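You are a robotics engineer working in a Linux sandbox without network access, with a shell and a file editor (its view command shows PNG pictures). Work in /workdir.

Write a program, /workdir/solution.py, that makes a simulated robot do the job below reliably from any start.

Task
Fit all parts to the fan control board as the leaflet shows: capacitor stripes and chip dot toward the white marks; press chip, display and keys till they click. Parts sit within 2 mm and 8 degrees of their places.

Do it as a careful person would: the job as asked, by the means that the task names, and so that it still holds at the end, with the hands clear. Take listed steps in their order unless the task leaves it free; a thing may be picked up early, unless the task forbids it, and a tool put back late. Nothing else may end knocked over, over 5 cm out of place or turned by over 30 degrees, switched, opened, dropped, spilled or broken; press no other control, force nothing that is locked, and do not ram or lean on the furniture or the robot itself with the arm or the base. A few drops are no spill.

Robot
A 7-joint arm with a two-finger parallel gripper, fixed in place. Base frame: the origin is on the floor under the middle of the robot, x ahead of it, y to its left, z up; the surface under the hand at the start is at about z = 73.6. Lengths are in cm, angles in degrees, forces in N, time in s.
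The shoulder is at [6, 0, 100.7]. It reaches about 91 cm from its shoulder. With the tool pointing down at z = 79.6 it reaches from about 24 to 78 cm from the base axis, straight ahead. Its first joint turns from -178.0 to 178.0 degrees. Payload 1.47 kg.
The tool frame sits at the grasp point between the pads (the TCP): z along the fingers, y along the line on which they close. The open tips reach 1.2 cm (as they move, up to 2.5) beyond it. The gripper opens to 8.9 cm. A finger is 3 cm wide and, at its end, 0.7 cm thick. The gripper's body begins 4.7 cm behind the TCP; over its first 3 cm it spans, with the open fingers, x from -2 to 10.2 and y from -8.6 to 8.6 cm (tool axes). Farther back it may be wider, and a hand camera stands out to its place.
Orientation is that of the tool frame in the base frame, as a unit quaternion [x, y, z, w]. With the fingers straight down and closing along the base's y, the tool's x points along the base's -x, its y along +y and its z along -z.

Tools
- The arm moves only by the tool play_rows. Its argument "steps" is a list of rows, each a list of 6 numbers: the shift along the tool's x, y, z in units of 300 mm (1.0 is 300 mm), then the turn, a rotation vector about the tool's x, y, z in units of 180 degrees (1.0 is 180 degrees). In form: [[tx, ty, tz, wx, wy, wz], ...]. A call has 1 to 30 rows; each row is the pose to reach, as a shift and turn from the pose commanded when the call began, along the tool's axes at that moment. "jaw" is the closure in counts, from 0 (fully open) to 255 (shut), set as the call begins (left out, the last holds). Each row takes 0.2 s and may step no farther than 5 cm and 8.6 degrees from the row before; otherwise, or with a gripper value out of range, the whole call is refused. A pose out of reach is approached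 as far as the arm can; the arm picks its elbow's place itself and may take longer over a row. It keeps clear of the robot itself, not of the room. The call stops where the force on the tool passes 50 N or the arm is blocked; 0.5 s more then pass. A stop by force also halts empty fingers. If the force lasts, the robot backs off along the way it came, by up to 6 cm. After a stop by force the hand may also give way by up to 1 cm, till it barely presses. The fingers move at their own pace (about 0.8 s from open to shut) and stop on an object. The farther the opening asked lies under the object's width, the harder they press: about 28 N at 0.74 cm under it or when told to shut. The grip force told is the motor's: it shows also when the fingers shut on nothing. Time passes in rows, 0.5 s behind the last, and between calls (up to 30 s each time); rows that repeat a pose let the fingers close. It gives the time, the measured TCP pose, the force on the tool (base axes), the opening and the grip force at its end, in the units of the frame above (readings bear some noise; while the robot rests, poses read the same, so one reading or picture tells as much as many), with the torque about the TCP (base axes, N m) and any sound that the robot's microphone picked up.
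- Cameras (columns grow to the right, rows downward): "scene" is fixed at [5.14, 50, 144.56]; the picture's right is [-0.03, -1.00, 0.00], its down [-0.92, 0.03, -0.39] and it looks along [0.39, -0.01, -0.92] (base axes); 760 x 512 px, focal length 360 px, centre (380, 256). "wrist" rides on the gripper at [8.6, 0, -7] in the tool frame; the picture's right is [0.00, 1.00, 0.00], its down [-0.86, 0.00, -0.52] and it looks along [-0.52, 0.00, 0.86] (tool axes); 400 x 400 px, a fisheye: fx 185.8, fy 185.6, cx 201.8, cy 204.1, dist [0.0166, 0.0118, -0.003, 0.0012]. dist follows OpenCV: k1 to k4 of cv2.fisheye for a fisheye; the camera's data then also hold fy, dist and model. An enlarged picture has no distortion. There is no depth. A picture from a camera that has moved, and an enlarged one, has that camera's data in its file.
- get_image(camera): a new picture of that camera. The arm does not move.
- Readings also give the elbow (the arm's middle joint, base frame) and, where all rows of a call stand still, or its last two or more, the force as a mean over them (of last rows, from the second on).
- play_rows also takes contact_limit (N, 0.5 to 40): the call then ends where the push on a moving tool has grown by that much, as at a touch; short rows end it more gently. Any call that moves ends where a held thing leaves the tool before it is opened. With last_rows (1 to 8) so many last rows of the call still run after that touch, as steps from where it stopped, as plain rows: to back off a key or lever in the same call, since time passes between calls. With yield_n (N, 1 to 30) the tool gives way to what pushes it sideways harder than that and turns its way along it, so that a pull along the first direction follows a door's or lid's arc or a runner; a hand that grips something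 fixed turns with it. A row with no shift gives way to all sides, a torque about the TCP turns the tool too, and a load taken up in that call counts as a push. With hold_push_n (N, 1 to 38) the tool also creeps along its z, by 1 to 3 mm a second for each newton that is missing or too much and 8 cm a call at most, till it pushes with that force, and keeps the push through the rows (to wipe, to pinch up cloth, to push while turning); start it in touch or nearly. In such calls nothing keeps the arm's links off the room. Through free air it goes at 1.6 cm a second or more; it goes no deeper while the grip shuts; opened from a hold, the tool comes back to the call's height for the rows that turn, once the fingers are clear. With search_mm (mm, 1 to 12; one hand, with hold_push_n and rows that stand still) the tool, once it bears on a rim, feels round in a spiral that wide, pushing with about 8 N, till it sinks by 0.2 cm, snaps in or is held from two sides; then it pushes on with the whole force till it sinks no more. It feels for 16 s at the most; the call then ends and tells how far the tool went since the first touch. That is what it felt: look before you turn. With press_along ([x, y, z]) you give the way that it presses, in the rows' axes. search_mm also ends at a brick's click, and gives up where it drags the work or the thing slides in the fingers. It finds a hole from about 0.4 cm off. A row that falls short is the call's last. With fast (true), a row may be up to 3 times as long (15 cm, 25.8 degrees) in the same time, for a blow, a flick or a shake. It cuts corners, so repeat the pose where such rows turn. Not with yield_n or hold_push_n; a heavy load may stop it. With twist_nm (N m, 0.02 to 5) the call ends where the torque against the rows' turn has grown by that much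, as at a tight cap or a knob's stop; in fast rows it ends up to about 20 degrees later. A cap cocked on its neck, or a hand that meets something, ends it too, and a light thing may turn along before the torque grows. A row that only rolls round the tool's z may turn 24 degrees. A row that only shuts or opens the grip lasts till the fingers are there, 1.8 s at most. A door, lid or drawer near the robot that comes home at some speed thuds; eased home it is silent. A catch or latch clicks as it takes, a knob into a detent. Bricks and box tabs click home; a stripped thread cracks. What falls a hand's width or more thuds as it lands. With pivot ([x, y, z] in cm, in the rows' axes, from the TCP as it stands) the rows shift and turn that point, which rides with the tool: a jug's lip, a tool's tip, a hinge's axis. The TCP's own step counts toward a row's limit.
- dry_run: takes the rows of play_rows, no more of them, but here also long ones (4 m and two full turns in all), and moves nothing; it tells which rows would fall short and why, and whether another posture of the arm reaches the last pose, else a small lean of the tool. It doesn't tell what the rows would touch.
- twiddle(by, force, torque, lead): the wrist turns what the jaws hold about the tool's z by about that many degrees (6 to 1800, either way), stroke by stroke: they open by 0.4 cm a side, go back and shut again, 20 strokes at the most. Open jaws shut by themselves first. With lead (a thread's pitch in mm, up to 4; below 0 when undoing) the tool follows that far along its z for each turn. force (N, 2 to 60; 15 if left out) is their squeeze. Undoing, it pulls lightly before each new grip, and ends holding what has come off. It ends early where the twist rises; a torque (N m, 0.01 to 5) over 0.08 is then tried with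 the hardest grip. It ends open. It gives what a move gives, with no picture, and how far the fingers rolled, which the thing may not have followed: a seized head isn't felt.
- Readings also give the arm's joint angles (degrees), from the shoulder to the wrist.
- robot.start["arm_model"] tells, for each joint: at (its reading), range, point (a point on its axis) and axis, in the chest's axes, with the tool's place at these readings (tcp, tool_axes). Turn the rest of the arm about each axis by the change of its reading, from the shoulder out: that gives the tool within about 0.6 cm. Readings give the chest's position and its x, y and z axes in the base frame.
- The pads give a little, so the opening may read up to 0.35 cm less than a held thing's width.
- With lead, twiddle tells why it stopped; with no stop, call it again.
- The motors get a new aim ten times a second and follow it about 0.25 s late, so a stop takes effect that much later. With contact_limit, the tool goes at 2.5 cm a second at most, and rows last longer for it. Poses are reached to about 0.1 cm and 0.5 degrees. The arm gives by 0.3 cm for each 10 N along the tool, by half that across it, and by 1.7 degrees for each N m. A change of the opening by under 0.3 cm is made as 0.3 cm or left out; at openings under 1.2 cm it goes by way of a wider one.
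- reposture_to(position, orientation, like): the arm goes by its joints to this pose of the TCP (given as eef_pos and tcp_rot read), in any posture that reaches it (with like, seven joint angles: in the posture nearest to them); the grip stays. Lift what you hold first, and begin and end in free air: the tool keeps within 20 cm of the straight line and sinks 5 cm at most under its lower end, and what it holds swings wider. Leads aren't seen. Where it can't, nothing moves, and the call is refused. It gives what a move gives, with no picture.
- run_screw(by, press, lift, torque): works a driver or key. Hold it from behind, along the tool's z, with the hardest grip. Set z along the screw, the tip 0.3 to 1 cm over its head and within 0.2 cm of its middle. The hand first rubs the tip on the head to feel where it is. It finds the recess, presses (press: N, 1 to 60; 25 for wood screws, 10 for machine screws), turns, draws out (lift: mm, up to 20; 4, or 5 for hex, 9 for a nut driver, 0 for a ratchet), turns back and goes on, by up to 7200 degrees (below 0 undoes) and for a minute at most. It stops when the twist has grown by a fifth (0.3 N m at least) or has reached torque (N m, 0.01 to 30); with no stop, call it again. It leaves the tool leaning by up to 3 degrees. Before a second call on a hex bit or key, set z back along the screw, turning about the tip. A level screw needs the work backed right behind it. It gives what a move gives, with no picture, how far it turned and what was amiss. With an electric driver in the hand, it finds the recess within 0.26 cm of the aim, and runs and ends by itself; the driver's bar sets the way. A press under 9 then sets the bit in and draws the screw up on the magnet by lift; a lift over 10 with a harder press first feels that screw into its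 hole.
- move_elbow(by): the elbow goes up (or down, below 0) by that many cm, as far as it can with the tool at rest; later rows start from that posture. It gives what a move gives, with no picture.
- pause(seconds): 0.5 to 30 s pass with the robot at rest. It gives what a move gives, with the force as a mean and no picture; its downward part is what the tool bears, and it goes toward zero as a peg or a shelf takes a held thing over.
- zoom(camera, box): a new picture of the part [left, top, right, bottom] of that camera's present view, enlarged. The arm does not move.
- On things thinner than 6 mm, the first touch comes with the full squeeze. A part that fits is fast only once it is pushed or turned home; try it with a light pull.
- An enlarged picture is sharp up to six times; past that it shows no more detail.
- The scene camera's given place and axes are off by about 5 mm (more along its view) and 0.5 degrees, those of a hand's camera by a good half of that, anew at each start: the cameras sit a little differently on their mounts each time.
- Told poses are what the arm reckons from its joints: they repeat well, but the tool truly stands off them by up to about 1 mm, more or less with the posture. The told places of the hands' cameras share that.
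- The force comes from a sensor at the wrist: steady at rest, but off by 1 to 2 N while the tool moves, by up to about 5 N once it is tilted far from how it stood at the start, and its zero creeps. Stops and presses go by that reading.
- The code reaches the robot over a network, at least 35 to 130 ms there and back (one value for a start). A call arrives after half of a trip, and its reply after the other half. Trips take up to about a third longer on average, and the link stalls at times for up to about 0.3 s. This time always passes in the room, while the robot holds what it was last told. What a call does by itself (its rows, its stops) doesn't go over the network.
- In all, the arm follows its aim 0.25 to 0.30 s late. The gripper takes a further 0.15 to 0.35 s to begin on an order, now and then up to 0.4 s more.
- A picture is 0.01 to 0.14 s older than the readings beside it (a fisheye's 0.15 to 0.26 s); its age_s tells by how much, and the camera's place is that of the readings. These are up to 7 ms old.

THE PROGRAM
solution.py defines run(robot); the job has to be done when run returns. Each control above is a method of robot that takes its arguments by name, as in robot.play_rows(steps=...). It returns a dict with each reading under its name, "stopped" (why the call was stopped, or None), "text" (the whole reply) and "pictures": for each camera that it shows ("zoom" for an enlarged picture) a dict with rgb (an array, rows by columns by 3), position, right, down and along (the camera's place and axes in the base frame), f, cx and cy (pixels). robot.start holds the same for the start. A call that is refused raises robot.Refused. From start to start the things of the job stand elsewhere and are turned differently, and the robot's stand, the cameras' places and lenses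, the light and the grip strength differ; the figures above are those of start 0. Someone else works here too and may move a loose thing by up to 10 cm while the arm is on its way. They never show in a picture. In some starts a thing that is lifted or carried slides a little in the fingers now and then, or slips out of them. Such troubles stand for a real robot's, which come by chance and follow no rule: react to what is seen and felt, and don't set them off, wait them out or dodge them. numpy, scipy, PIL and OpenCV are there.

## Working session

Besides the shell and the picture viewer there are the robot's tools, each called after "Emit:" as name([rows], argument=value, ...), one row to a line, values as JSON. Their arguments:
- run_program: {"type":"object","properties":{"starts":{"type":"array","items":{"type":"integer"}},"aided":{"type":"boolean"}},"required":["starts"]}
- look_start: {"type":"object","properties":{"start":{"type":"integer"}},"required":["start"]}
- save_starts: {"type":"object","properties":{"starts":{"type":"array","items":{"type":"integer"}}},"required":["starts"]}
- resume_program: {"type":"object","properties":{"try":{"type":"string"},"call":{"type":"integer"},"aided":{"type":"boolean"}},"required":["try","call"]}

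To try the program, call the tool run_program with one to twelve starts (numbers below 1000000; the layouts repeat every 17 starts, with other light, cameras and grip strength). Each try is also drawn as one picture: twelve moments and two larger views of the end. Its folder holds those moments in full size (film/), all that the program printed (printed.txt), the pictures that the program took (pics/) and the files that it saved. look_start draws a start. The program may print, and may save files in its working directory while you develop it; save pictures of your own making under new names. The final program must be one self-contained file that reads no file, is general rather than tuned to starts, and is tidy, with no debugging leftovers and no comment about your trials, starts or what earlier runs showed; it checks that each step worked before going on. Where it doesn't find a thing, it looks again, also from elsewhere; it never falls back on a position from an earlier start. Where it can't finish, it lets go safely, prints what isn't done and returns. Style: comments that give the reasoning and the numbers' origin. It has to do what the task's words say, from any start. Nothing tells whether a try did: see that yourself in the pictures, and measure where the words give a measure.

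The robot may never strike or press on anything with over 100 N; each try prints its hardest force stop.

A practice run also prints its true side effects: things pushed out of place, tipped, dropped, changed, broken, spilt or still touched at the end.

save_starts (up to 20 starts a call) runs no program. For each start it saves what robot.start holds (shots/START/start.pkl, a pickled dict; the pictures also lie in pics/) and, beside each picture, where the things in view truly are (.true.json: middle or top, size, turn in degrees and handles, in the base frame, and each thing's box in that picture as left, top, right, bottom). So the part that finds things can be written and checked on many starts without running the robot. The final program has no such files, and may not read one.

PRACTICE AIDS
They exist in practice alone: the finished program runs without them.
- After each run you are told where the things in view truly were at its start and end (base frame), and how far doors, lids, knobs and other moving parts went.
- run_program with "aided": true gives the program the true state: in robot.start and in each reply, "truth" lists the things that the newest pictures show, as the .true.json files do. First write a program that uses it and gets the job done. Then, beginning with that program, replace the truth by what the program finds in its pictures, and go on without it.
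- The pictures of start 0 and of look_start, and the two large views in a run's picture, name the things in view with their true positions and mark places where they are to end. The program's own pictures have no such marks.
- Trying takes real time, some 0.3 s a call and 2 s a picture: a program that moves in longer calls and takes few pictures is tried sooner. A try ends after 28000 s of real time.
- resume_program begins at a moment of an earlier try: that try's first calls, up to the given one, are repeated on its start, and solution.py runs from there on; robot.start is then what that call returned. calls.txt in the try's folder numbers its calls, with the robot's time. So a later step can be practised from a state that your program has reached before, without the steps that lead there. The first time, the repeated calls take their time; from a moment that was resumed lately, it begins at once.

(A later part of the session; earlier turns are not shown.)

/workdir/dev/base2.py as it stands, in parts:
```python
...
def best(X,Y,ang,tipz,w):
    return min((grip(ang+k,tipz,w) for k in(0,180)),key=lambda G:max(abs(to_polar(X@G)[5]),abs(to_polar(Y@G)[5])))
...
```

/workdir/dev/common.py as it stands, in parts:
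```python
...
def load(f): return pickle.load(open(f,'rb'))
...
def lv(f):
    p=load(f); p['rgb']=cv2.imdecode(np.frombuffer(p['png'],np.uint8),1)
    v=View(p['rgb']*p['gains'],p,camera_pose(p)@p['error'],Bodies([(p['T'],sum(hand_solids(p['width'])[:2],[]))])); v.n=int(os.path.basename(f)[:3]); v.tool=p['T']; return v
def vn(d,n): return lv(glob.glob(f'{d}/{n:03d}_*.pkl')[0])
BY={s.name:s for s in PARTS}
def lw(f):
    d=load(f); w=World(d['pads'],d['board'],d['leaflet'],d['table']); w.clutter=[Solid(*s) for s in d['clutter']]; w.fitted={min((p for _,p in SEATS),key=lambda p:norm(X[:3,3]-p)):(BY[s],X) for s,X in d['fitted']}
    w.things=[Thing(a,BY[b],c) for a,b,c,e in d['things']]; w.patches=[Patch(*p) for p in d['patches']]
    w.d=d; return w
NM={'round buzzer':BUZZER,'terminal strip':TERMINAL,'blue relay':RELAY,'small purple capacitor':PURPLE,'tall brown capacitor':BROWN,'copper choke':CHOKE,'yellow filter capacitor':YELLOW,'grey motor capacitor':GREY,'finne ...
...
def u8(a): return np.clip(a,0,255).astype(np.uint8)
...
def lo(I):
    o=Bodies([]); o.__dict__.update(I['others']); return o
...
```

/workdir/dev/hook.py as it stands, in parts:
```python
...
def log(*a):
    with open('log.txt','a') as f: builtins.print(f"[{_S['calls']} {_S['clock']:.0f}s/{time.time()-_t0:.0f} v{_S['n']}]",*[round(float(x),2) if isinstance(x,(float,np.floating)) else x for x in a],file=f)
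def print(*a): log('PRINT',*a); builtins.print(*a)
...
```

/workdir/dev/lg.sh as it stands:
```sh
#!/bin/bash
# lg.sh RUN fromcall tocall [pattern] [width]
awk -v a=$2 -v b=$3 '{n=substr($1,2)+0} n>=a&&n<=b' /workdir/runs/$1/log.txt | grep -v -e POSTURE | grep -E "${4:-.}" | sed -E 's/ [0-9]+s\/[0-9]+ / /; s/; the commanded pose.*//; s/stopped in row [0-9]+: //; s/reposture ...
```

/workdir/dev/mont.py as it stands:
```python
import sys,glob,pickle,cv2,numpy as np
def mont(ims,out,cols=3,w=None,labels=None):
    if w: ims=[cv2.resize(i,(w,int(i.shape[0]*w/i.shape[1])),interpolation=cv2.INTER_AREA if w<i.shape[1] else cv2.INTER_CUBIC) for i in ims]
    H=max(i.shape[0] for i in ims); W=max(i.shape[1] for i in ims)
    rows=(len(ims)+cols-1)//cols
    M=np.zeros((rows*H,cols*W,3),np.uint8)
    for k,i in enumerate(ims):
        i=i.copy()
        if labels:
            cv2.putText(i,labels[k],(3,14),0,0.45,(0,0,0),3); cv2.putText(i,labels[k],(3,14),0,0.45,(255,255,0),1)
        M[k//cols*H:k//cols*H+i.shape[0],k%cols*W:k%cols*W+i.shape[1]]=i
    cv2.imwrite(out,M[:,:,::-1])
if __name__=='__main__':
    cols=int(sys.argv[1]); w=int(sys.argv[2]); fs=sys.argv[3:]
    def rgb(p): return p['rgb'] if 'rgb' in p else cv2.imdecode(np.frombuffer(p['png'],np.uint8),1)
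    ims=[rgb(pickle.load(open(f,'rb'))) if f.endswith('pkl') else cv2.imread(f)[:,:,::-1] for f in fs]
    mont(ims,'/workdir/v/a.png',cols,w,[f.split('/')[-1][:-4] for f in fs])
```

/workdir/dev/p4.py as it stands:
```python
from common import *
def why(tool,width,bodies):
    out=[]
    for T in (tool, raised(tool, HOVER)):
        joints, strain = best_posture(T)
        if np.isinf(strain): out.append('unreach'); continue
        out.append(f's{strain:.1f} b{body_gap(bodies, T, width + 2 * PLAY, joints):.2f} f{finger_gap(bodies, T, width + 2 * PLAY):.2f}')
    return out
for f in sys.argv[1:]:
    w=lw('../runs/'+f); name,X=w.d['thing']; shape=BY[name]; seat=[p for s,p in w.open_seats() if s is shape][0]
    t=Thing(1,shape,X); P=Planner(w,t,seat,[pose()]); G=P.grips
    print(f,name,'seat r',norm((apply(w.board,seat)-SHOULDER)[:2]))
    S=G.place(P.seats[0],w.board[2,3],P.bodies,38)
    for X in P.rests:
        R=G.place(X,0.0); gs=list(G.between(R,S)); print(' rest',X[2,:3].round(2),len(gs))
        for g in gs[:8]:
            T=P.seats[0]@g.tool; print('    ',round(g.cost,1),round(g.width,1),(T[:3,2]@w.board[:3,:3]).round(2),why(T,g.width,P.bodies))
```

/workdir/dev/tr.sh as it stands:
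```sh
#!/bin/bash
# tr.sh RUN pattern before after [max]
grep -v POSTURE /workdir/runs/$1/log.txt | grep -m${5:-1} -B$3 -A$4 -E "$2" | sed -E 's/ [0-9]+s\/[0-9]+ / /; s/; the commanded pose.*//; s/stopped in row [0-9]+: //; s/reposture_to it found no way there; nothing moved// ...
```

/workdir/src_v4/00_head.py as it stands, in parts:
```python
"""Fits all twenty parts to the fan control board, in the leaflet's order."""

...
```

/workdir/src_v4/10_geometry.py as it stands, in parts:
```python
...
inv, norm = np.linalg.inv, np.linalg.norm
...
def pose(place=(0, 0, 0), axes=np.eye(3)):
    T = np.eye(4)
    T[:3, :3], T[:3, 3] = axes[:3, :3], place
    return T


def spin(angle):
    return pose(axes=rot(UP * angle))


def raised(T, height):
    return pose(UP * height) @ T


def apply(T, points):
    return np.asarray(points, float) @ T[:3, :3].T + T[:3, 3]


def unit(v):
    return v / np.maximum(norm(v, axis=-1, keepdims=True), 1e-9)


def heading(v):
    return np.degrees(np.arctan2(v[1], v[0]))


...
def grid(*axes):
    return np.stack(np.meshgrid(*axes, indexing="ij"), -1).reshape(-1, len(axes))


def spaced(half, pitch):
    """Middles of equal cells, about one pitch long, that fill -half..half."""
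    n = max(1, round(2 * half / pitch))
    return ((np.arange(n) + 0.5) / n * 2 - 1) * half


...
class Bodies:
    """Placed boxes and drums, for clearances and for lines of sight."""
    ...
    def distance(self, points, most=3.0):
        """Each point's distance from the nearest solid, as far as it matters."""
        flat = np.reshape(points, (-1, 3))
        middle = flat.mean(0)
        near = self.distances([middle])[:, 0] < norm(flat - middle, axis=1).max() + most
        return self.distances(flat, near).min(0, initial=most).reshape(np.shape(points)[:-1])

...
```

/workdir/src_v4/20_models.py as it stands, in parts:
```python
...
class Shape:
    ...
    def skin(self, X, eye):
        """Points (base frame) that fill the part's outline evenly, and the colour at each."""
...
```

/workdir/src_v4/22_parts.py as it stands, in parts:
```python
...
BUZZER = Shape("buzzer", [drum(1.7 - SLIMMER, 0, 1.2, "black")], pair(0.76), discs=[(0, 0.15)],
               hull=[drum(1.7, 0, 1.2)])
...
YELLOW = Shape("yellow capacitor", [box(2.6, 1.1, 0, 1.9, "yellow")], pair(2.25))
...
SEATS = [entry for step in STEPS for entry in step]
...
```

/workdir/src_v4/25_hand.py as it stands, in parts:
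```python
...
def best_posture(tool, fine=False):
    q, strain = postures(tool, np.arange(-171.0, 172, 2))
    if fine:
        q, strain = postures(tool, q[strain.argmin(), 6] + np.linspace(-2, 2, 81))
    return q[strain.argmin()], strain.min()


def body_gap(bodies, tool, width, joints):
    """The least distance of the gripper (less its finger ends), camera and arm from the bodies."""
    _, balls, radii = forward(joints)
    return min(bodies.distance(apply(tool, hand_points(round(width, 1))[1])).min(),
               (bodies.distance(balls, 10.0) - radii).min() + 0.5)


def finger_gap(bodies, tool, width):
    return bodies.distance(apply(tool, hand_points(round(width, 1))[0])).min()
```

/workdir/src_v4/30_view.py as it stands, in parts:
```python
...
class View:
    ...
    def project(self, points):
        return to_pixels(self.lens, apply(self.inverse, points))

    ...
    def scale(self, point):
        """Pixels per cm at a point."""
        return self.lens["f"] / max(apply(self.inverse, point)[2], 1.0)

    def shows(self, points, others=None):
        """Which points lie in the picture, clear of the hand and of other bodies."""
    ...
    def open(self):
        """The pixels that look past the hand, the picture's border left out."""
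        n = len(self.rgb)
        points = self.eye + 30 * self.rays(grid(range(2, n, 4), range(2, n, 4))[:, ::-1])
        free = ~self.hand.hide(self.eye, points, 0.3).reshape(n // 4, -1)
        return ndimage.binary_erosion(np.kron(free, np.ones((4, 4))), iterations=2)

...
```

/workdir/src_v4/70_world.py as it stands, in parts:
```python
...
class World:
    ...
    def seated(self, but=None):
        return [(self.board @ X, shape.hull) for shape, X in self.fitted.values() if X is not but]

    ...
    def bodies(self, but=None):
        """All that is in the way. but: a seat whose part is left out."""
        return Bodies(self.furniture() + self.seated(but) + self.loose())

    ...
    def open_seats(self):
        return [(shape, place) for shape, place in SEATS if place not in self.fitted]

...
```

```bash
cd /workdir && dev/tr.sh 029_start49 "===== grey" 0 400 | grep -E "=====|review|PRINT|plan|id .*(brown|purple|grey)" | head -34 | cut -c1-110
```

```text
1815 v434] ===== grey (10.2, 3.6, 0)
1815 v434] plan r80 t90 -> t90 [70.1 9.66 74.7] c.8 w2.4 lean30/30 tip[.6 .2 1.2] y[. -. 1.]
1835 v437] plan r54 t87 -> t87 [40.6 26.6 75.6] c1.8 w2.8 lean15/15 tip[-1. -.8 1.6] y[.02 -.5 -.87]
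1846 v438] PRINT grey: it slipped out of the fingers
1857 v441] id 438 [49.9 30.4 74.2] .53 grey True T[21.1 -23.7 .19] tilt 90/90 yaw -136
1857 v441] PRINT grey: no grip suits the grey capacitor
1996 v509] id 506 [70.5 8.29 74.0] .74 grey True T[.03 .01 -.04] tilt 90/90 yaw 180
2025 v515] id 512 [71.0 7.75 74.0] .77 grey True T[. -.07 -.06] tilt 90/90 yaw 180
2025 v515] plan r66 t90 -> t90 [72.2 7.54 74.7] c.7 w3.2 lean0/0 tip[-. -.3 1.2] y[1. -. .]
2053 v521] id 518 [71.1 7.75 74.0] .73 grey True T[.02 -.08 -.03] tilt 90/90 yaw -180
2053 v521] plan r66 t90 -> seat c2.7 w3.2 lean60/30 tip[. .7 1.3] y[1. -. .]
2101 v528] ===== cooler (5.8, 3.6, 0)
2101 v528] PRINT cooler: no grip suits the cooler
2114 v534] review purple False .07
2124 v537] review purple False .06
2124 v537] review purple False .13
2133 v540] review purple False .09
2133 v540] review brown False .15
2142 v543] review brown False .09
2142 v543] ===== purple (7.1, 0, 0)
2153 v548] id 543 [45.6 41.8 77.2] .57 brown True T[-.02 .06 -.] tilt 0/0 yaw -1
2165 v553] id 548 [50.8 33.7 75.1] .53 purple True T[.03 -.03 .04] tilt 90/90 yaw -1
2178 v559] id 553 [50.6 38.1 77.0] .49 purple True T[.07 .03 .03] tilt 90/90 yaw -1
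2178 v559] id 554 [48.1 39.9 77.2] .41 brown False T[.04 -.02 -.07] tilt 90/90 yaw 180
2187 v562] id 554 [48.1 39.9 77.2] .54 brown False T[.02 -.04 -.04] tilt 90/90 yaw -0
2187 v562] plan r56 t90 -> t90 [41.3 25.4 74.6] c1.5 w2.4 lean10/10 tip[-. 1. 1.6] y[.04 -.5 .87]
2215 v568] id 565 [40.5 24.8 74.0] .6 purple True T[-.01 -. .04] tilt 90/90 yaw -0
2215 v568] plan r59 t90 -> t90 [32.1 31.6 77.0] c2.9 w1.2 lean5/30 tip[-.3 .1 1.6] y[-.19 -.98 -.]
2243 v574] id 571 [33.2 31.6 74.0] .67 purple True T[. -.01 -.09] tilt 90/90 yaw 0
2243 v574] plan r43 t90 -> t90 [40.6 25.8 75.3] c1.6 w1.2 lean0/15 tip[-.5 -.2 1.] y[.36 -.93 -.]
2271 v580] id 577 [40.5 24.8 74.0] .63 purple True T[.03 -.05 -.01] tilt 90/90 yaw 0
2271 v580] plan r41 t90 -> t90 [33.9 32.2 74.6] c1.2 w1.2 lean0/0 tip[-.3 .4 1.] y[-.84 -.54 .]
2299 v586] id 583 [33.1 31.5 74.0] .65 purple True T[.01 -.05 -.1] tilt 90/90 yaw -1
2299 v586] plan r43 t90 -> seat c8.1 w1.2 lean65/25 tip[.4 .9 1.] y[.91 -.41 -.]
```

```bash
cd /workdir && dev/lg.sh 029_start49 2054 2106 . 120; cd dev; cat q2.py; python3 q2.py 029_start49 5 270 471 523 525 526 527
```

```text
2058 v522] confirm [-.01 -. -.] rate .7 T[.03 -.08 -.03] tilt 90/90 yaw -180
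2066 v523] load [-.02 -.03 .09] [-. 1. -.] w 3.2 16.9 sup .86 T[-.04 -.07 -.] tilt 90/91 yaw 180
2066 v523] REFUSED [42.9 20.1 -.01 123.2 29.8 6.54 144.1] [51.6 39.1 85.6]
2070 v524] load [.01 .07 .03] [-. -. .] w 3.2 17.2 sup .86 T[.01 .04 -.07] tilt 1/0 yaw -180
2071 v525] board True [.02 .01 .] .01
2074 v526] load [-.01 -.07 -.02] [. -. -.] w 3.2 16.8 sup .8 T[.03 .06 -.05] tilt 1/0 yaw -180
2077 v526] tap [-.03 -.14 .51] [-1.24 -.75 5.72]
2080 v526] tap [.04 .03 .49] [-2.91 -2.22 6.34]
2083 v526] tap [.01 -.01 .04] [-1.46 1.09 -.16]
2084 v526] eased [-.07 .11 .04] [-2.09 1.55 -.51]
2089 v527] board True [-.01 -.02 .] -.04
2090 v528] seat [-. .02 -.02] .22 .5 T[.06 -.06 .02] tilt 0/0 yaw -180
2094 v528] top [-.06 .04 .01]
2099 v528] pressed [-.05 .04 .01] [-6.77 -5.32 27.0] False
2101 v528] ===== cooler (5.8, 3.6, 0)
2101 v528] haul
2101 v528] PRINT cooler: no grip suits the cooler
2106 v530] board True [.02 -.02 -.] .03
from common import *
d='../runs/'+sys.argv[1]; ims=[]
for n in sys.argv[4:]:
    v=vn(d,int(n)); im=u8(v.rgb); im=cv2.resize(im,(int(sys.argv[3]),)*2,interpolation=cv2.INTER_AREA); cv2.putText(im,n,(5,20),0,.6,(255,255,0),2); ims.append(im)
c=int(sys.argv[2])
while len(ims)%c: ims.append(0*ims[0])
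cv2.imwrite('../v/a.png',np.vstack([np.hstack(ims[i:i+c]) for i in range(0,len(ims),c)])[...,::-1])
```

View /workdir/v/a.png

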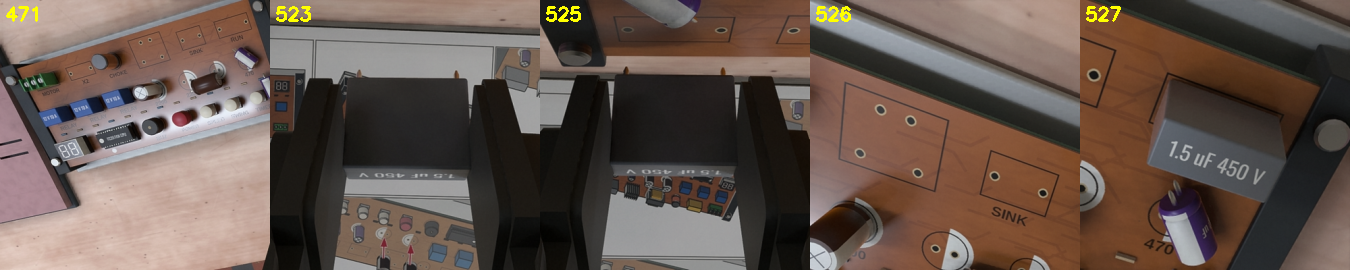

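```bash
cd /workdir/dev && sed -n '/^class View/,/def slope_across/p' ../src/30_view.py | grep -A12 "def shows"; grep -A22 "def skin" ../src/20_models.py | head -30; cat > t7.py <<'E'
from common import *
def job(f):
    I=load(f); sc,n,X,cl=I['m']
    if sc<.33: return None
    d=os.path.dirname(f); sh=BY[n]; o=lo(I); vs=[vn(d,k) for k in I['views']]
    T=load(glob.glob(f"{d}/{I['views'][-1]:03d}_*.pkl")[0])['truth']; T=[t for t in T if NM.get(t['name']) is sh]
    err=min([norm((apply(X,sh.middle)-t['centre'])[:2]) for t in T],default=-1)
    ex=[v.shows(sh.skin(X,v.eye)[0],o).mean() for v in vs]
    P=apply(X,sh.middle+grid(*[[-.6,0,.6]]*3)*[*sh.half[:2],sh.height/2]); 
    return f[8:],n,sc,err,np.mean(ex),(o.distance(P)<0).mean()
if __name__=='__main__':
    R=[r for r in Pool(2).map(job,sorted(glob.glob('../runs/029*/i*.pk')),8) if r]; pickle.dump(R,open('t7.pk','wb'))
    for nm,S in (('true',[r for r in R if 0<=r[3]<.7]),('false',[r for r in R if r[3]>=.7]),('unk',[r for r in R if r[3]<0])):
        print(nm,len(S),np.histogram([r[4] for r in S],np.arange(0,1.05,.1))[0],np.histogram([r[5] for r in S],[0,.01,.1,.2,.35,.5,1.01])[0])
    for r in R:
        if (0<=r[3]<.7 and (r[4]<.6 or r[5]>.1)) or (r[3]>=.7 and r[4]>.5 and r[2]>.36 and r[5]<.1): print(r[0][:22],r[1][:6],np.round(r[2:],2))
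E
python3 t7.py | head -50; python3 q2.py 029_start44 6 230 148 149 150 151 152 153
```

```text
    def shows(self, points, others=None):
        """Which points lie in the picture, clear of the hand and of other bodies."""
        rows, columns = self.valid.shape
        u, v = np.round(np.clip(self.project(points), -1, 9999)).astype(int).T
        seen = (u > 1) & (v > 1) & (u < columns - 2) & (v < rows - 2)
        seen[seen] = self.valid[v[seen], u[seen]]
        for bodies, grow in ((self.hand, 0.0), (others, -0.04)):
            if bodies is not None and bodies.count and seen.any():
                seen[seen] = ~bodies.hide(self.eye, points[seen], grow)
        return seen

    @cached_property
    def open(self):
    def skin(self, X, eye):
        """Points (base frame) that fill the part's outline evenly, and the colour at each."""
        eye = apply(inv(X), eye)
        steps = spaced(self.radius, self.radius / 9)
        ends = self.middle + grid(steps, steps, [0]) @ rot(swing(UP, eye - self.middle)).T
        entries = self.bodies.entries(eye, ends, -0.04)
        hit = np.isfinite(entries.min(0))
        points = eye + (ends - eye)[hit] * entries.min(0)[hit, None]
        colours = np.array([s.colour for s in self.solids], object)[entries.argmin(0)[hit]]
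        if self.stripe:
            lid = (norm(points[:, :2], axis=1) < 0.73 * self.half[0]) & (points[:, 2] > 1)
            colours[lid | (np.abs(heading(points.T)) < self.stripe) & (points[:, 2] > 0.1)] = "silver"
        return apply(X, points), colours

    @cached_property
    def rests(self):
        """Poses in which the part stays on a level floor, each with the tilt that upsets it."""
        corners = []
        for s in self.hull:
            flat = ring(spaced(180, 15)) if s.round else grid((-1, 1), (-1, 1), [0])
            corners += [s.centre + (flat * (s.half[0] > PIN_RADIUS) + side * UP) * s.half
                        for side in (-1, 1)]
        corners = np.vstack(corners) - self.middle
true 371 [  0   0   0   0   0   1   0   1   0 369] [369   0   0   0   1   1]
false 87 [29 13 14  9  5  5  1  6  2  3] [ 2  1  1 13  1 69]
unk 89 [ 1  3  6  3  2  0  1  1  3 69] [68  0  2  3  0 16]
029_start42/i688_6_39. grey c [0.34 0.15 0.91 0.44]
029_start49/i083_3_179 cooler [0.43 8.78 1.   0.  ]
029_start49/i543_3_616 brown  [0.57 0.06 0.52 1.  ]
```

View /workdir/v/a.png

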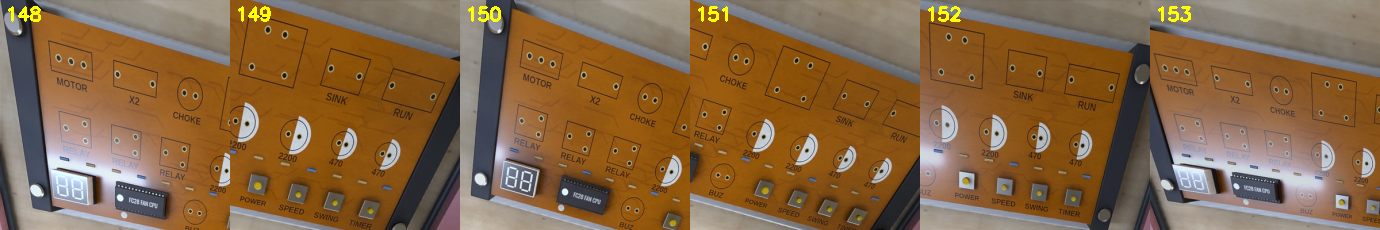

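```bash
cd /workdir/dev && cat > s1.py <<'E'
from common import *
ims=[]
for r,name in (('029_start45','buzzer'),('029_start39','buzzer'),('029_start46','buzzer'),('029_start34',None)):
    d='../runs/'+r; w=lw(sorted(glob.glob(d+'/p*.pk'))[0]); P=w.pads[0]
    for t in w.things:
        p=apply(inv(P),t.pose[:3,3])
        if (np.abs(p[:2])<[8,11]).all() and (t.shape in(BUZZER,YELLOW) or name is None): print(r,t.shape.name,p.round(2),heading(t.pose[:3,0]@P[:3,:3]).round())
    xs,ys=spaced(9,.05),-spaced(12,.05); pts=apply(P,grid(xs,ys,[1.4])).reshape(len(xs),len(ys),3).transpose(1,0,2)
    out=np.zeros((*pts.shape[:2],3),np.float32); best=np.zeros(pts.shape[:2])
    for f in sorted(glob.glob(d+'/[01]??_*.pkl'))[19:135]:
        v=lv(f); u=v.project(pts); ok=((u>2)&(u<np.array(v.rgb.shape[1::-1])-3)).all(-1); q=v.scale(P[:3,3])*ok*(unit(v.eye-pts)[...,2]**4)
        im=cv2.remap(v.rgb.astype(np.float32),u.astype(np.float32),None,cv2.INTER_LINEAR); m=q>best; out[m]=im[m]; best[m]=q[m]
    ims.append(u8(out))
cv2.imwrite('../v/a.png',np.hstack(ims)[...,::-1])
E
python3 s1.py
```

```text
029_start45 buzzer [-4.59  8.32  1.37] 41.0
029_start39 buzzer [-3.96  8.6   1.53] 37.0
029_start46 yellow capacitor [5.89 8.09 1.42] 113.0
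029_start34 chip [ 5.28 -2.7   1.38] 0.0
029_start34 relay [5.28 2.68 1.36] -1.0
029_start34 relay [0.06 2.72 1.29] -0.0
029_start34 relay [-5.27  2.73  1.32] 0.0
029_start34 terminal strip [-5.29 -2.68  1.33] 180.0
```

View /workdir/v/a.png

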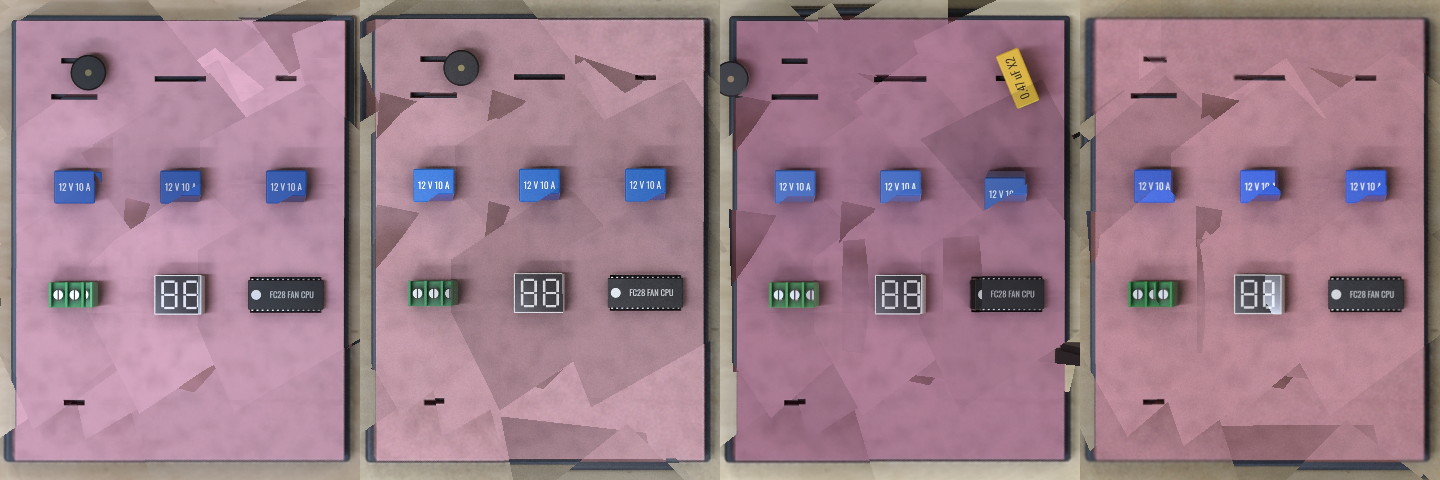

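```bash
cd /workdir/dev && cat > s2.py <<'E'
"""changes of seated parts' truth over time"""
from common import *
def job(d):
    out=[]; last={}
    for f in sorted(glob.glob(d+'/[0-9]*_*.pkl'),key=lambda f:int(os.path.basename(f).split('_')[0])):
        T=load(f)['truth']; B=[t for t in T if t['name']=='fan control board']
        if not B: continue
        B=pose(B[0]['centre'])@spin(B[0]['yaw'])
        for t in T:
            sh=NM.get(t['name']); p=apply(inv(B),t['centre'])
            for s,pl in SEATS:
                if s is sh and norm(p[:2]-pl[:2])<1.2 and p[2]<3.2:
                    h=last.setdefault((s.name,pl),[]); h.append((os.path.basename(f)[:9],round(p[2],1),t.get('tilt')))
    for k,h in last.items():
        i=max([j for j,e in enumerate(h[:8]) if 'check' in e[0]][:1],default=0); h=h[i+2:]
        if h and (np.ptp([e[1] for e in h])>.15 or max(e[2] for e in h)>2):
            out.append(f'{d[-7:]} {k} '+str([e for j,e in enumerate(h) if j==0 or e[1:]!=h[j-1][1:]][:7]).replace('np.float64',''))
    return out
if __name__=='__main__':
    for o in Pool(2).map(job,sorted(glob.glob(f'../runs/{sys.argv[1]}*'))): 
        for l in o: print(l[:230])
E
python3 s2.py 029; ./tr.sh 029_start40 "passed its limit" 3 3; cat > p6.py <<'E'
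from common import *
from p4 import why
E
python3 - <<'E'
import sys; sys.argv=sys.argv[:1]
from common import *
from p4 import why
d='../runs/029_start34'
for pf,hf in ((sorted(glob.glob(d+'/p10[56]*'))[-1],'h264'),(d+'/p1208.pk','h296')):
    w=lw(pf); H=load(f'{d}/{hf}.pk'); v=vn(d,H['view']); g=inv(H['X'])@v.tool; seat=w.open_seats()[0][1]
    T=raised(w.board@pose(seat)@g,.15); print(seat,(T[:3,2]@w.board[:3,:3]).round(2),why(T,1.6,w.bodies()),best_posture(T)[0].round())
E
```

```text
start39 ('relay', (-3.3, 0, 0)) [('241_look_', (1.7), 0), ('351_track', (1.8), 5), ('371_track', (1.8), 4)]
start40 ('buzzer', (-1.2, -3.6, 0)) [('200_look_', (1.9), 2), ('201_look_', (1.9), 1), ('205_look_', (3.1), 1), ('206_look_', (1.8), 1), ('207_track', (1.5), 0)]
start41 ('relay', (-3.3, 0, 0)) [('215_look_', (1.7), 0), ('259_look_', (1.7), 4), ('345_confi', (1.7), 3)]
start49 ('relay', (-6.8, 0, 0)) [('264_board', (2.3), 0), ('277_look_', (1.9), 0), ('278_track', (1.9), 1), ('280_confi', (1.8), 0)]
start49 ('purple capacitor', (10.2, 0, 0)) [('303_look_', (2.0), 0), ('438_close', (1.9), 90), ('627_look_', (2.3), 10), ('648_track', (2.0), 0)]
start50 ('relay', (-6.8, 0, 0)) [('277_look_', (1.7), 0), ('342_look_', (1.9), 11), ('354_track', (1.9), 10), ('374_check', (1.9), 9)]
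1340 v310] board True [. .02 -.] -.04
1341 v311] seat [.04 .03 -.06] 2.28 .41 T[.05 .04 -.04] tilt 0/0 yaw -180
1345 v311] top [.07 .01 -.01]
1346 v311] play_rows heard None stopped the force on the tool passed its limit at 50 N (the readings are from after the stop
1350 v311] pressed [.08 -.01 -.03] [-8.39 2.44 27.6] False
1352 v311] ===== cooler (5.8, 3.6, 0)
1352 v311] plan r68 t90 -> seat c3.6 w2.3 lean55/35 tip[. .5 1.4] y[1. -. .]
(0.3, -0.2, 0) [-0.08  0.67 -0.73] ['s0.7 b1.93 f0.23', 's0.7 b3.00 f3.00'] [  88.   19.  -31.  157.   -8.  -37. -163.]
(0.3, -0.2, 0) [-0.11  0.56 -0.82] ['s0.5 b2.50 f0.14', 's0.1 b3.00 f3.00'] [  80.   13.  -29.  153.  -26.  -22. -159.]
```

```bash
cd /workdir && dev/tr.sh 029_start50 "v343\]" 14 0 | cut -c1-100; echo; dev/tr.sh 029_start39 "v352\]" 10 0| cut -c1-100; echo; dev/tr.sh 029_start41 "v260\]" 13 0| cut -c1-100
```

```text
1268 v342] tap [.04 .04 .41] [-1.17 -.17 8.41]
1271 v342] tap [-.02 -.08 .48] [-3.93 1.71 12.9]
1274 v342] tap [-. -.01 .65] [-6.66 -.14 19.9]
1277 v342] tap [-.02 .06 .59] [-5.1 .35 17.2]
1280 v342] tap [-.01 .03 .7] [-5.98 -1.08 23.4]
1283 v342] tap [.03 -.03 .6] [-6.95 -1.34 18.1]
1286 v342] tap [.02 -.07 .42] [-2.91 .13 11.2]
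1289 v342] tap [-.04 -.09 .42] [-3.88 .1 12.1]
1292 v342] tap [.05 .13 .36] [-.54 -2.25 9.97]
1295 v342] tap [.18 .08 .37] [-3.68 -7.23 9.24]
1298 v342] tap [.25 .08 .34] [-3.62 -8.74 7.87]
1301 v342] tap [. -.02 .44] [-4.78 -5.4 13.4]
1304 v342] tap [-.01 .07 .32] [-1.21 -.95 8.39]
1307 v342] tap [-. .03 .32] [-1.25 .03 8.07]
1312 v343] load [.34 -.02 .04] [-. 1. .] w 2.58 27.5 sup .84 T[.25 .01 .21] tilt 12/1 yaw -1

1407 v347] REFUSED [59.2 13.0 -.06 131.6 -41.5 12.6 -123.6] [32.4 47.0 84.4]
1408 v347] REFUSED [59.2 13.0 -.06 131.6 -41.5 12.6 -123.6] [32.4 47.0 84.4]
1412 v348] load [-.01 .08 -.05] [-. -. .] w 2.61 27.4 sup .81 T[-. .01 .01] tilt 2/0 yaw 179
1413 v349] board True [-.04 .02 .] .01
1416 v350] load [.02 -.08 .06] [. -. -.] w 2.61 27.6 sup .74 T[.02 .01 -.] tilt 2/0 yaw 180
1419 v350] tap [.05 -.07 .56] [-1.04 -1.28 6.19]
1422 v350] tap [-.01 -.03 .4] [-.91 -1.71 4.44]
1425 v350] pushed [-.04 -.02 .28] [-.99 -3.6 13.7]
1427 v351] load [-.02 .06 -.07] [-. -. .] w 2.61 27.5 sup .59 T[-.01 .03 .04] tilt 2/0 yaw 179
1428 v351] eased [.01 -.02 .19] [-.42 -.93 4.75]
1433 v352] board True [.03 -. .] .01

1056 v259] tap [-.01 .12 .52] [-1.19 -.7 6.36]
1059 v259] tap [-.06 .05 .48] [-.93 -.29 6.32]
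1062 v259] tap [.01 .06 .51] [-.39 -.91 6.05]
1065 v259] tap [.04 .09 .5] [-1.7 -1.19 6.52]
1068 v259] tap [-.02 .05 .43] [-1.61 -1.95 4.88]
1071 v259] tap [.01 .11 .49] [-1.47 -.59 5.55]
1074 v259] tap [-.02 .08 .48] [-1.33 -.54 5.93]
1077 v259] tap [-.02 .11 .49] [-1.05 -.75 5.96]
1080 v259] tap [-.02 .07 .49] [-.81 .12 4.32]
1083 v259] tap [.07 .14 .49] [-.72 -.98 5.6]
1086 v259] tap [.04 .15 .49] [-1.01 -.68 4.27]
1089 v259] tap [.02 .1 .48] [-1.88 -.66 5.9]
1092 v259] tap [-.04 .17 .49] [-.95 -.96 5.82]
1097 v260] load [.01 .04 .04] [. 2. -.] w 1.47 20.9 sup .73 T[.03 -.05 -.01] tilt 2/2 yaw 31
```

```bash
cd /workdir/dev && cat > s3.py <<'E'
"""finger gaps to seated parts at each insertion"""
from common import *
def job(d):
    out=[]; L=open(d+'/log.txt').read().split('\n'); P=sorted(glob.glob(d+'/p*.pk'))
    for i,l in enumerate(L):
        if ' tap ' in l and ' load ' in L[i-1] and 'pushed' not in L[i-2]:
            c=int(l[1:].split()[0]); n=int(l.split(' v')[1].split(']')[0])-1
            w=lw([p for p in P if int(p[-7:-3])<c][-1]); H=load(f'{d}/h{n:03d}.pk'); V=load(glob.glob(f'{d}/{n:03d}_*.pkl')[0]); T=raised(V['T'],-1.6)
            if not w.fitted: continue
            B=Bodies(w.seated()); g=[finger_gap(B,T,V['width']+x) for x in (0,.7)]+[body_gap(B,T,V['width']+.7,V['q'])]
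            if min(g)<.3: out.append(f"{d[-2:]} v{n} {H['shape'][:6]} {np.round(g,2)} z{(T[:3,2]@w.board[:3,:3]).round(2)} y{(T[:3,1]@w.board[:3,:3]).round(1)}")
    return out
if __name__=='__main__':
    for o in Pool(2).map(job,sorted(glob.glob(f'../runs/{sys.argv[1]}*'))): 
        for l in o: print(' '.join(l.split()))
E
python3 s3.py 029; python3 q2.py 029_start50 4 300 340 341 342 343
```

```text
34 v157 white [0.51 0.16 2.8 ] z[-0. 0. -1.] y[ 0.9 0.5 -0. ]
34 v215 buzzer [0.35 0.08 1.46] z[-0.32 -0.56 -0.77] y[ 0.9 -0.5 0. ]
34 v330 brown [0.28 0.14 2.34] z[-0.11 0.56 -0.82] y[-1. -0.2 -0. ]
34 v369 yellow [-0.08 -0.13 1.83] z[ 0. 0.45 -0.89] y[-1. 0. 0.]
37 v328 choke [0.12 0.17 1.29] z[ 0.14 0.4 -0.9 ] y[-1. 0.2 -0. ]
37 v446 grey c [ 0.09 -0.02 1.56] z[ 0.01 0.51 -0.86] y[-1. -0. -0.]
37 v453 cooler [0.03 0.05 1.33] z[ 0.01 0.42 -0.91] y[-1. -0. -0.]
37 v457 cooler [-0.12 -0.2 0.85] z[ 0.03 0.55 -0.84] y[-1. -0. -0.]
39 v170 white [0.44 0.1 2.65] z[ 0. 0. -1.] y[ 0.9 -0.5 0. ]
39 v264 brown [0.37 0.11 2.4 ] z[ 0.09 0.41 -0.91] y[-1. 0.2 -0. ]
39 v349 yellow [-0.04 -0.04 1.76] z[ 0.01 0.45 -0.89] y[-1. -0. -0.]
40 v166 white [ 0.12 -0.13 2.6 ] z[-0. 0. -1.] y[-0.7 -0.7 -0. ]
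40 v198 buzzer [0.27 0.26 2.76] z[ 0.37 0.21 -0.91] y[-0.5 0.9 -0. ]
41 v238 brown [0.49 0.14 2.48] z[-0.17 0.39 -0.91] y[-0.9 -0.4 -0. ]
41 v258 choke [ 0.26 -0.04 0.85] z[-0.35 0.36 -0.87] y[-0.7 -0.7 0. ]
41 v261 choke [ 0.22 -0.08 0.76] z[-0.37 0.38 -0.85] y[-0.7 -0.7 0. ]
41 v342 yellow [-0.05 -0.06 1.87] z[-0.01 0.43 -0.9 ] y[-1. 0. 0.]
41 v355 grey c [0.15 0.08 1.68] z[-0.01 0.52 -0.85] y[-1. 0. 0.]
41 v368 cooler [0.24 0.21 1.64] z[-0. 0.5 -0.86] y[-1. 0. 0.]
42 v251 brown [0.44 0.2 2.67] z[ 0.1 0.41 -0.91] y[-1. 0.2 -0. ]
42 v704 cooler [0.21 0.22 0.69] z[ 0. 0.87 -0.5 ] y[ 1. -0. -0.]
42 v711 transf [0.51 0.16 0.93] z[-0.58 0. -0.82] y[0. 1. 0.]
44 v819 brown [0.36 0.22 1.72] z[-0.2 0.66 -0.72] y[-1. -0.3 0. ]
44 v843 choke [-0.17 -0.18 0.98] z[ 0.14 0.4 -0.91] y[-0.9 0.3 -0. ]
44 v861 choke [-0.16 0. 0.85] z[ 0.11 0.41 -0.91] y[-1. 0.3 -0. ]
44 v972 yellow [0.21 0.45 1.21] z[-0.54 -0.01 -0.84] y[ 0. -1. 0.]
44 v1315 cooler [0.28 0.25 1.6 ] z[-0. 0.5 -0.86] y[-1. 0. 0.]
46 v162 red ke [0.58 0.29 2.8 ] z[ 0. -0. -1.] y[0.9 0.5 0. ]
46 v229 brown [0.44 0.14 2.07] z[-0.22 0.6 -0.77] y[-0.9 -0.4 -0. ]
46 v258 grey c [0.26 0.28 1.21] z[-0. 0.76 -0.64] y[ 1. 0. -0.]
47 v188 white [0.26 0.26 2.67] z[ 0. 0. -1.] y[ 0.5 -0.9 -0. ]
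47 v195 white [0.24 0.24 2.7 ] z[ 0.01 0. -1. ] y[-0.5 0.9 -0. ]
47 v283 brown [0.23 0.05 2.11] z[-0.11 0.56 -0.82] y[-1. -0.2 -0. ]
49 v299 purple [0.64 0.3 1.77] z[-0. 0. -1.] y[ 1. 0. -0.]
49 v306 brown [0.22 0.12 2.06] z[ 0.02 0.5 -0.87] y[-1. 0.1 0. ]
49 v326 choke [0.17 0.41 1.28] z[ 0.07 0.42 -0.91] y[-1. 0.2 -0. ]
49 v525 grey c [0.21 0.11 1.66] z[-0. 0.52 -0.86] y[-1. -0. 0.]
49 v610 purple [0.12 0.41 1.29] z[-0.24 -0.35 -0.91] y[ 0.8 -0.6 0. ]
49 v623 purple [0.21 0.34 1.9 ] z[-0.1 0.49 -0.86] y[-1. -0.2 -0. ]
49 v626 purple [0.2 0.3 2.02] z[-0.1 0.49 -0.87] y[-1. -0.2 -0. ]
49 v1101 cooler [0.21 0.19 1.29] z[ 0. 0.5 -0.86] y[-1. 0. 0.]
50 v341 yellow [-0.28 -0.26 1.1 ] z[-0.02 0.7 -0.71] y[-1. -0. 0.]
50 v366 cooler [0.19 0.19 1.49] z[-0.02 0.43 -0.9 ] y[-1. 0. 0.]
```

```bash
cd /workdir/dev && cat ed.py; grep -n "Solid = " -A14 ../src/10_geometry.py ../src/20_models.py | cut -d- -f3- | head -18; sed -n '/def rests/,/return found/p' ../src/20_models.py | tail -18; grep -n "def misfit" -A10 ../src/20_models.py
```

```text
def sub(f,*pairs):
    import glob
    f=glob.glob('/workdir/src/'+f+'*')[0] if f[0].isdigit() else '/workdir/'+f
    s=open(f).read()
    for a,b in zip(pairs[::2],pairs[1::2]):
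        if '...>' in a:
            h,t=a.split('...>'); assert s.count(h)==1,(f,h,s.count(h)); i=s.index(h); j=s.index(t,i+len(h))+len(t) if t else len(s); s=s[:i]+b+s[j:]
        else:
            assert s.count(a)==1,(f,a,s.count(a)); s=s.replace(a,b)
    open(f,'w').write(s)
../src/10_geometry.py:84:Solid = namedtuple("Solid", "centre half round colour")


def box(length, width, low, high, colour=None, x=0.0, y=0.0):
    return Solid(np.array([x, y, (low + high) / 2]),
                 np.array([length, width, high - low]) / 2, False, colour)


def drum(diameter, low, high, colour=None, x=0.0, y=0.0):
    return box(diameter, diameter, low, high, colour, x, y)._replace(round=True)


class Bodies:
    """Placed boxes and drums, for clearances and for lines of sight."""

    def rests(self):
        """Poses in which the part stays on a level floor, each with the tilt that upsets it."""
        corners = []
        for s in self.hull:
            flat = ring(spaced(180, 15)) if s.round else grid((-1, 1), (-1, 1), [0])
            corners += [s.centre + (flat * (s.half[0] > PIN_RADIUS) + side * UP) * s.half
                        for side in (-1, 1)]
        corners = np.vstack(corners) - self.middle
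        found = []
        for face in np.unique(ConvexHull(corners).equations.round(4), axis=0):
            R = rot(swing(face[:3] + [0, 1e-6, 0], -UP))
            foot = corners[np.abs(corners @ face[:3] + face[3]) < 0.002] @ R[:2].T
            upset = heading([-face[3], -ConvexHull(foot).equations[:, 2].max()])
            if upset > 6:
                found.append((pose(-UP * face[3] - R @ self.middle, R), upset))
        return found
63:    def misfit(self, A, B):
64-        """The angle between two poses, leaving out turns that don't matter for this part."""
65-        if not self.period:
66-            return angle_between(A[:3, 2], B[:3, 2])
67-        return min(norm(rotvec(inv(A) @ B @ spin(roll))) for roll in range(0, 360, self.period))
68-
69-    def line(self, a, b, pitch=None):
70-        a, b = np.array(a, float), np.array(b, float)
71-        steps = spaced(norm(b - a) / 2, pitch or self.pitch)[:, None]
72-        return (a + b) / 2 + steps * unit(b - a), np.ones_like(steps) * unit(b - a)
73-
```

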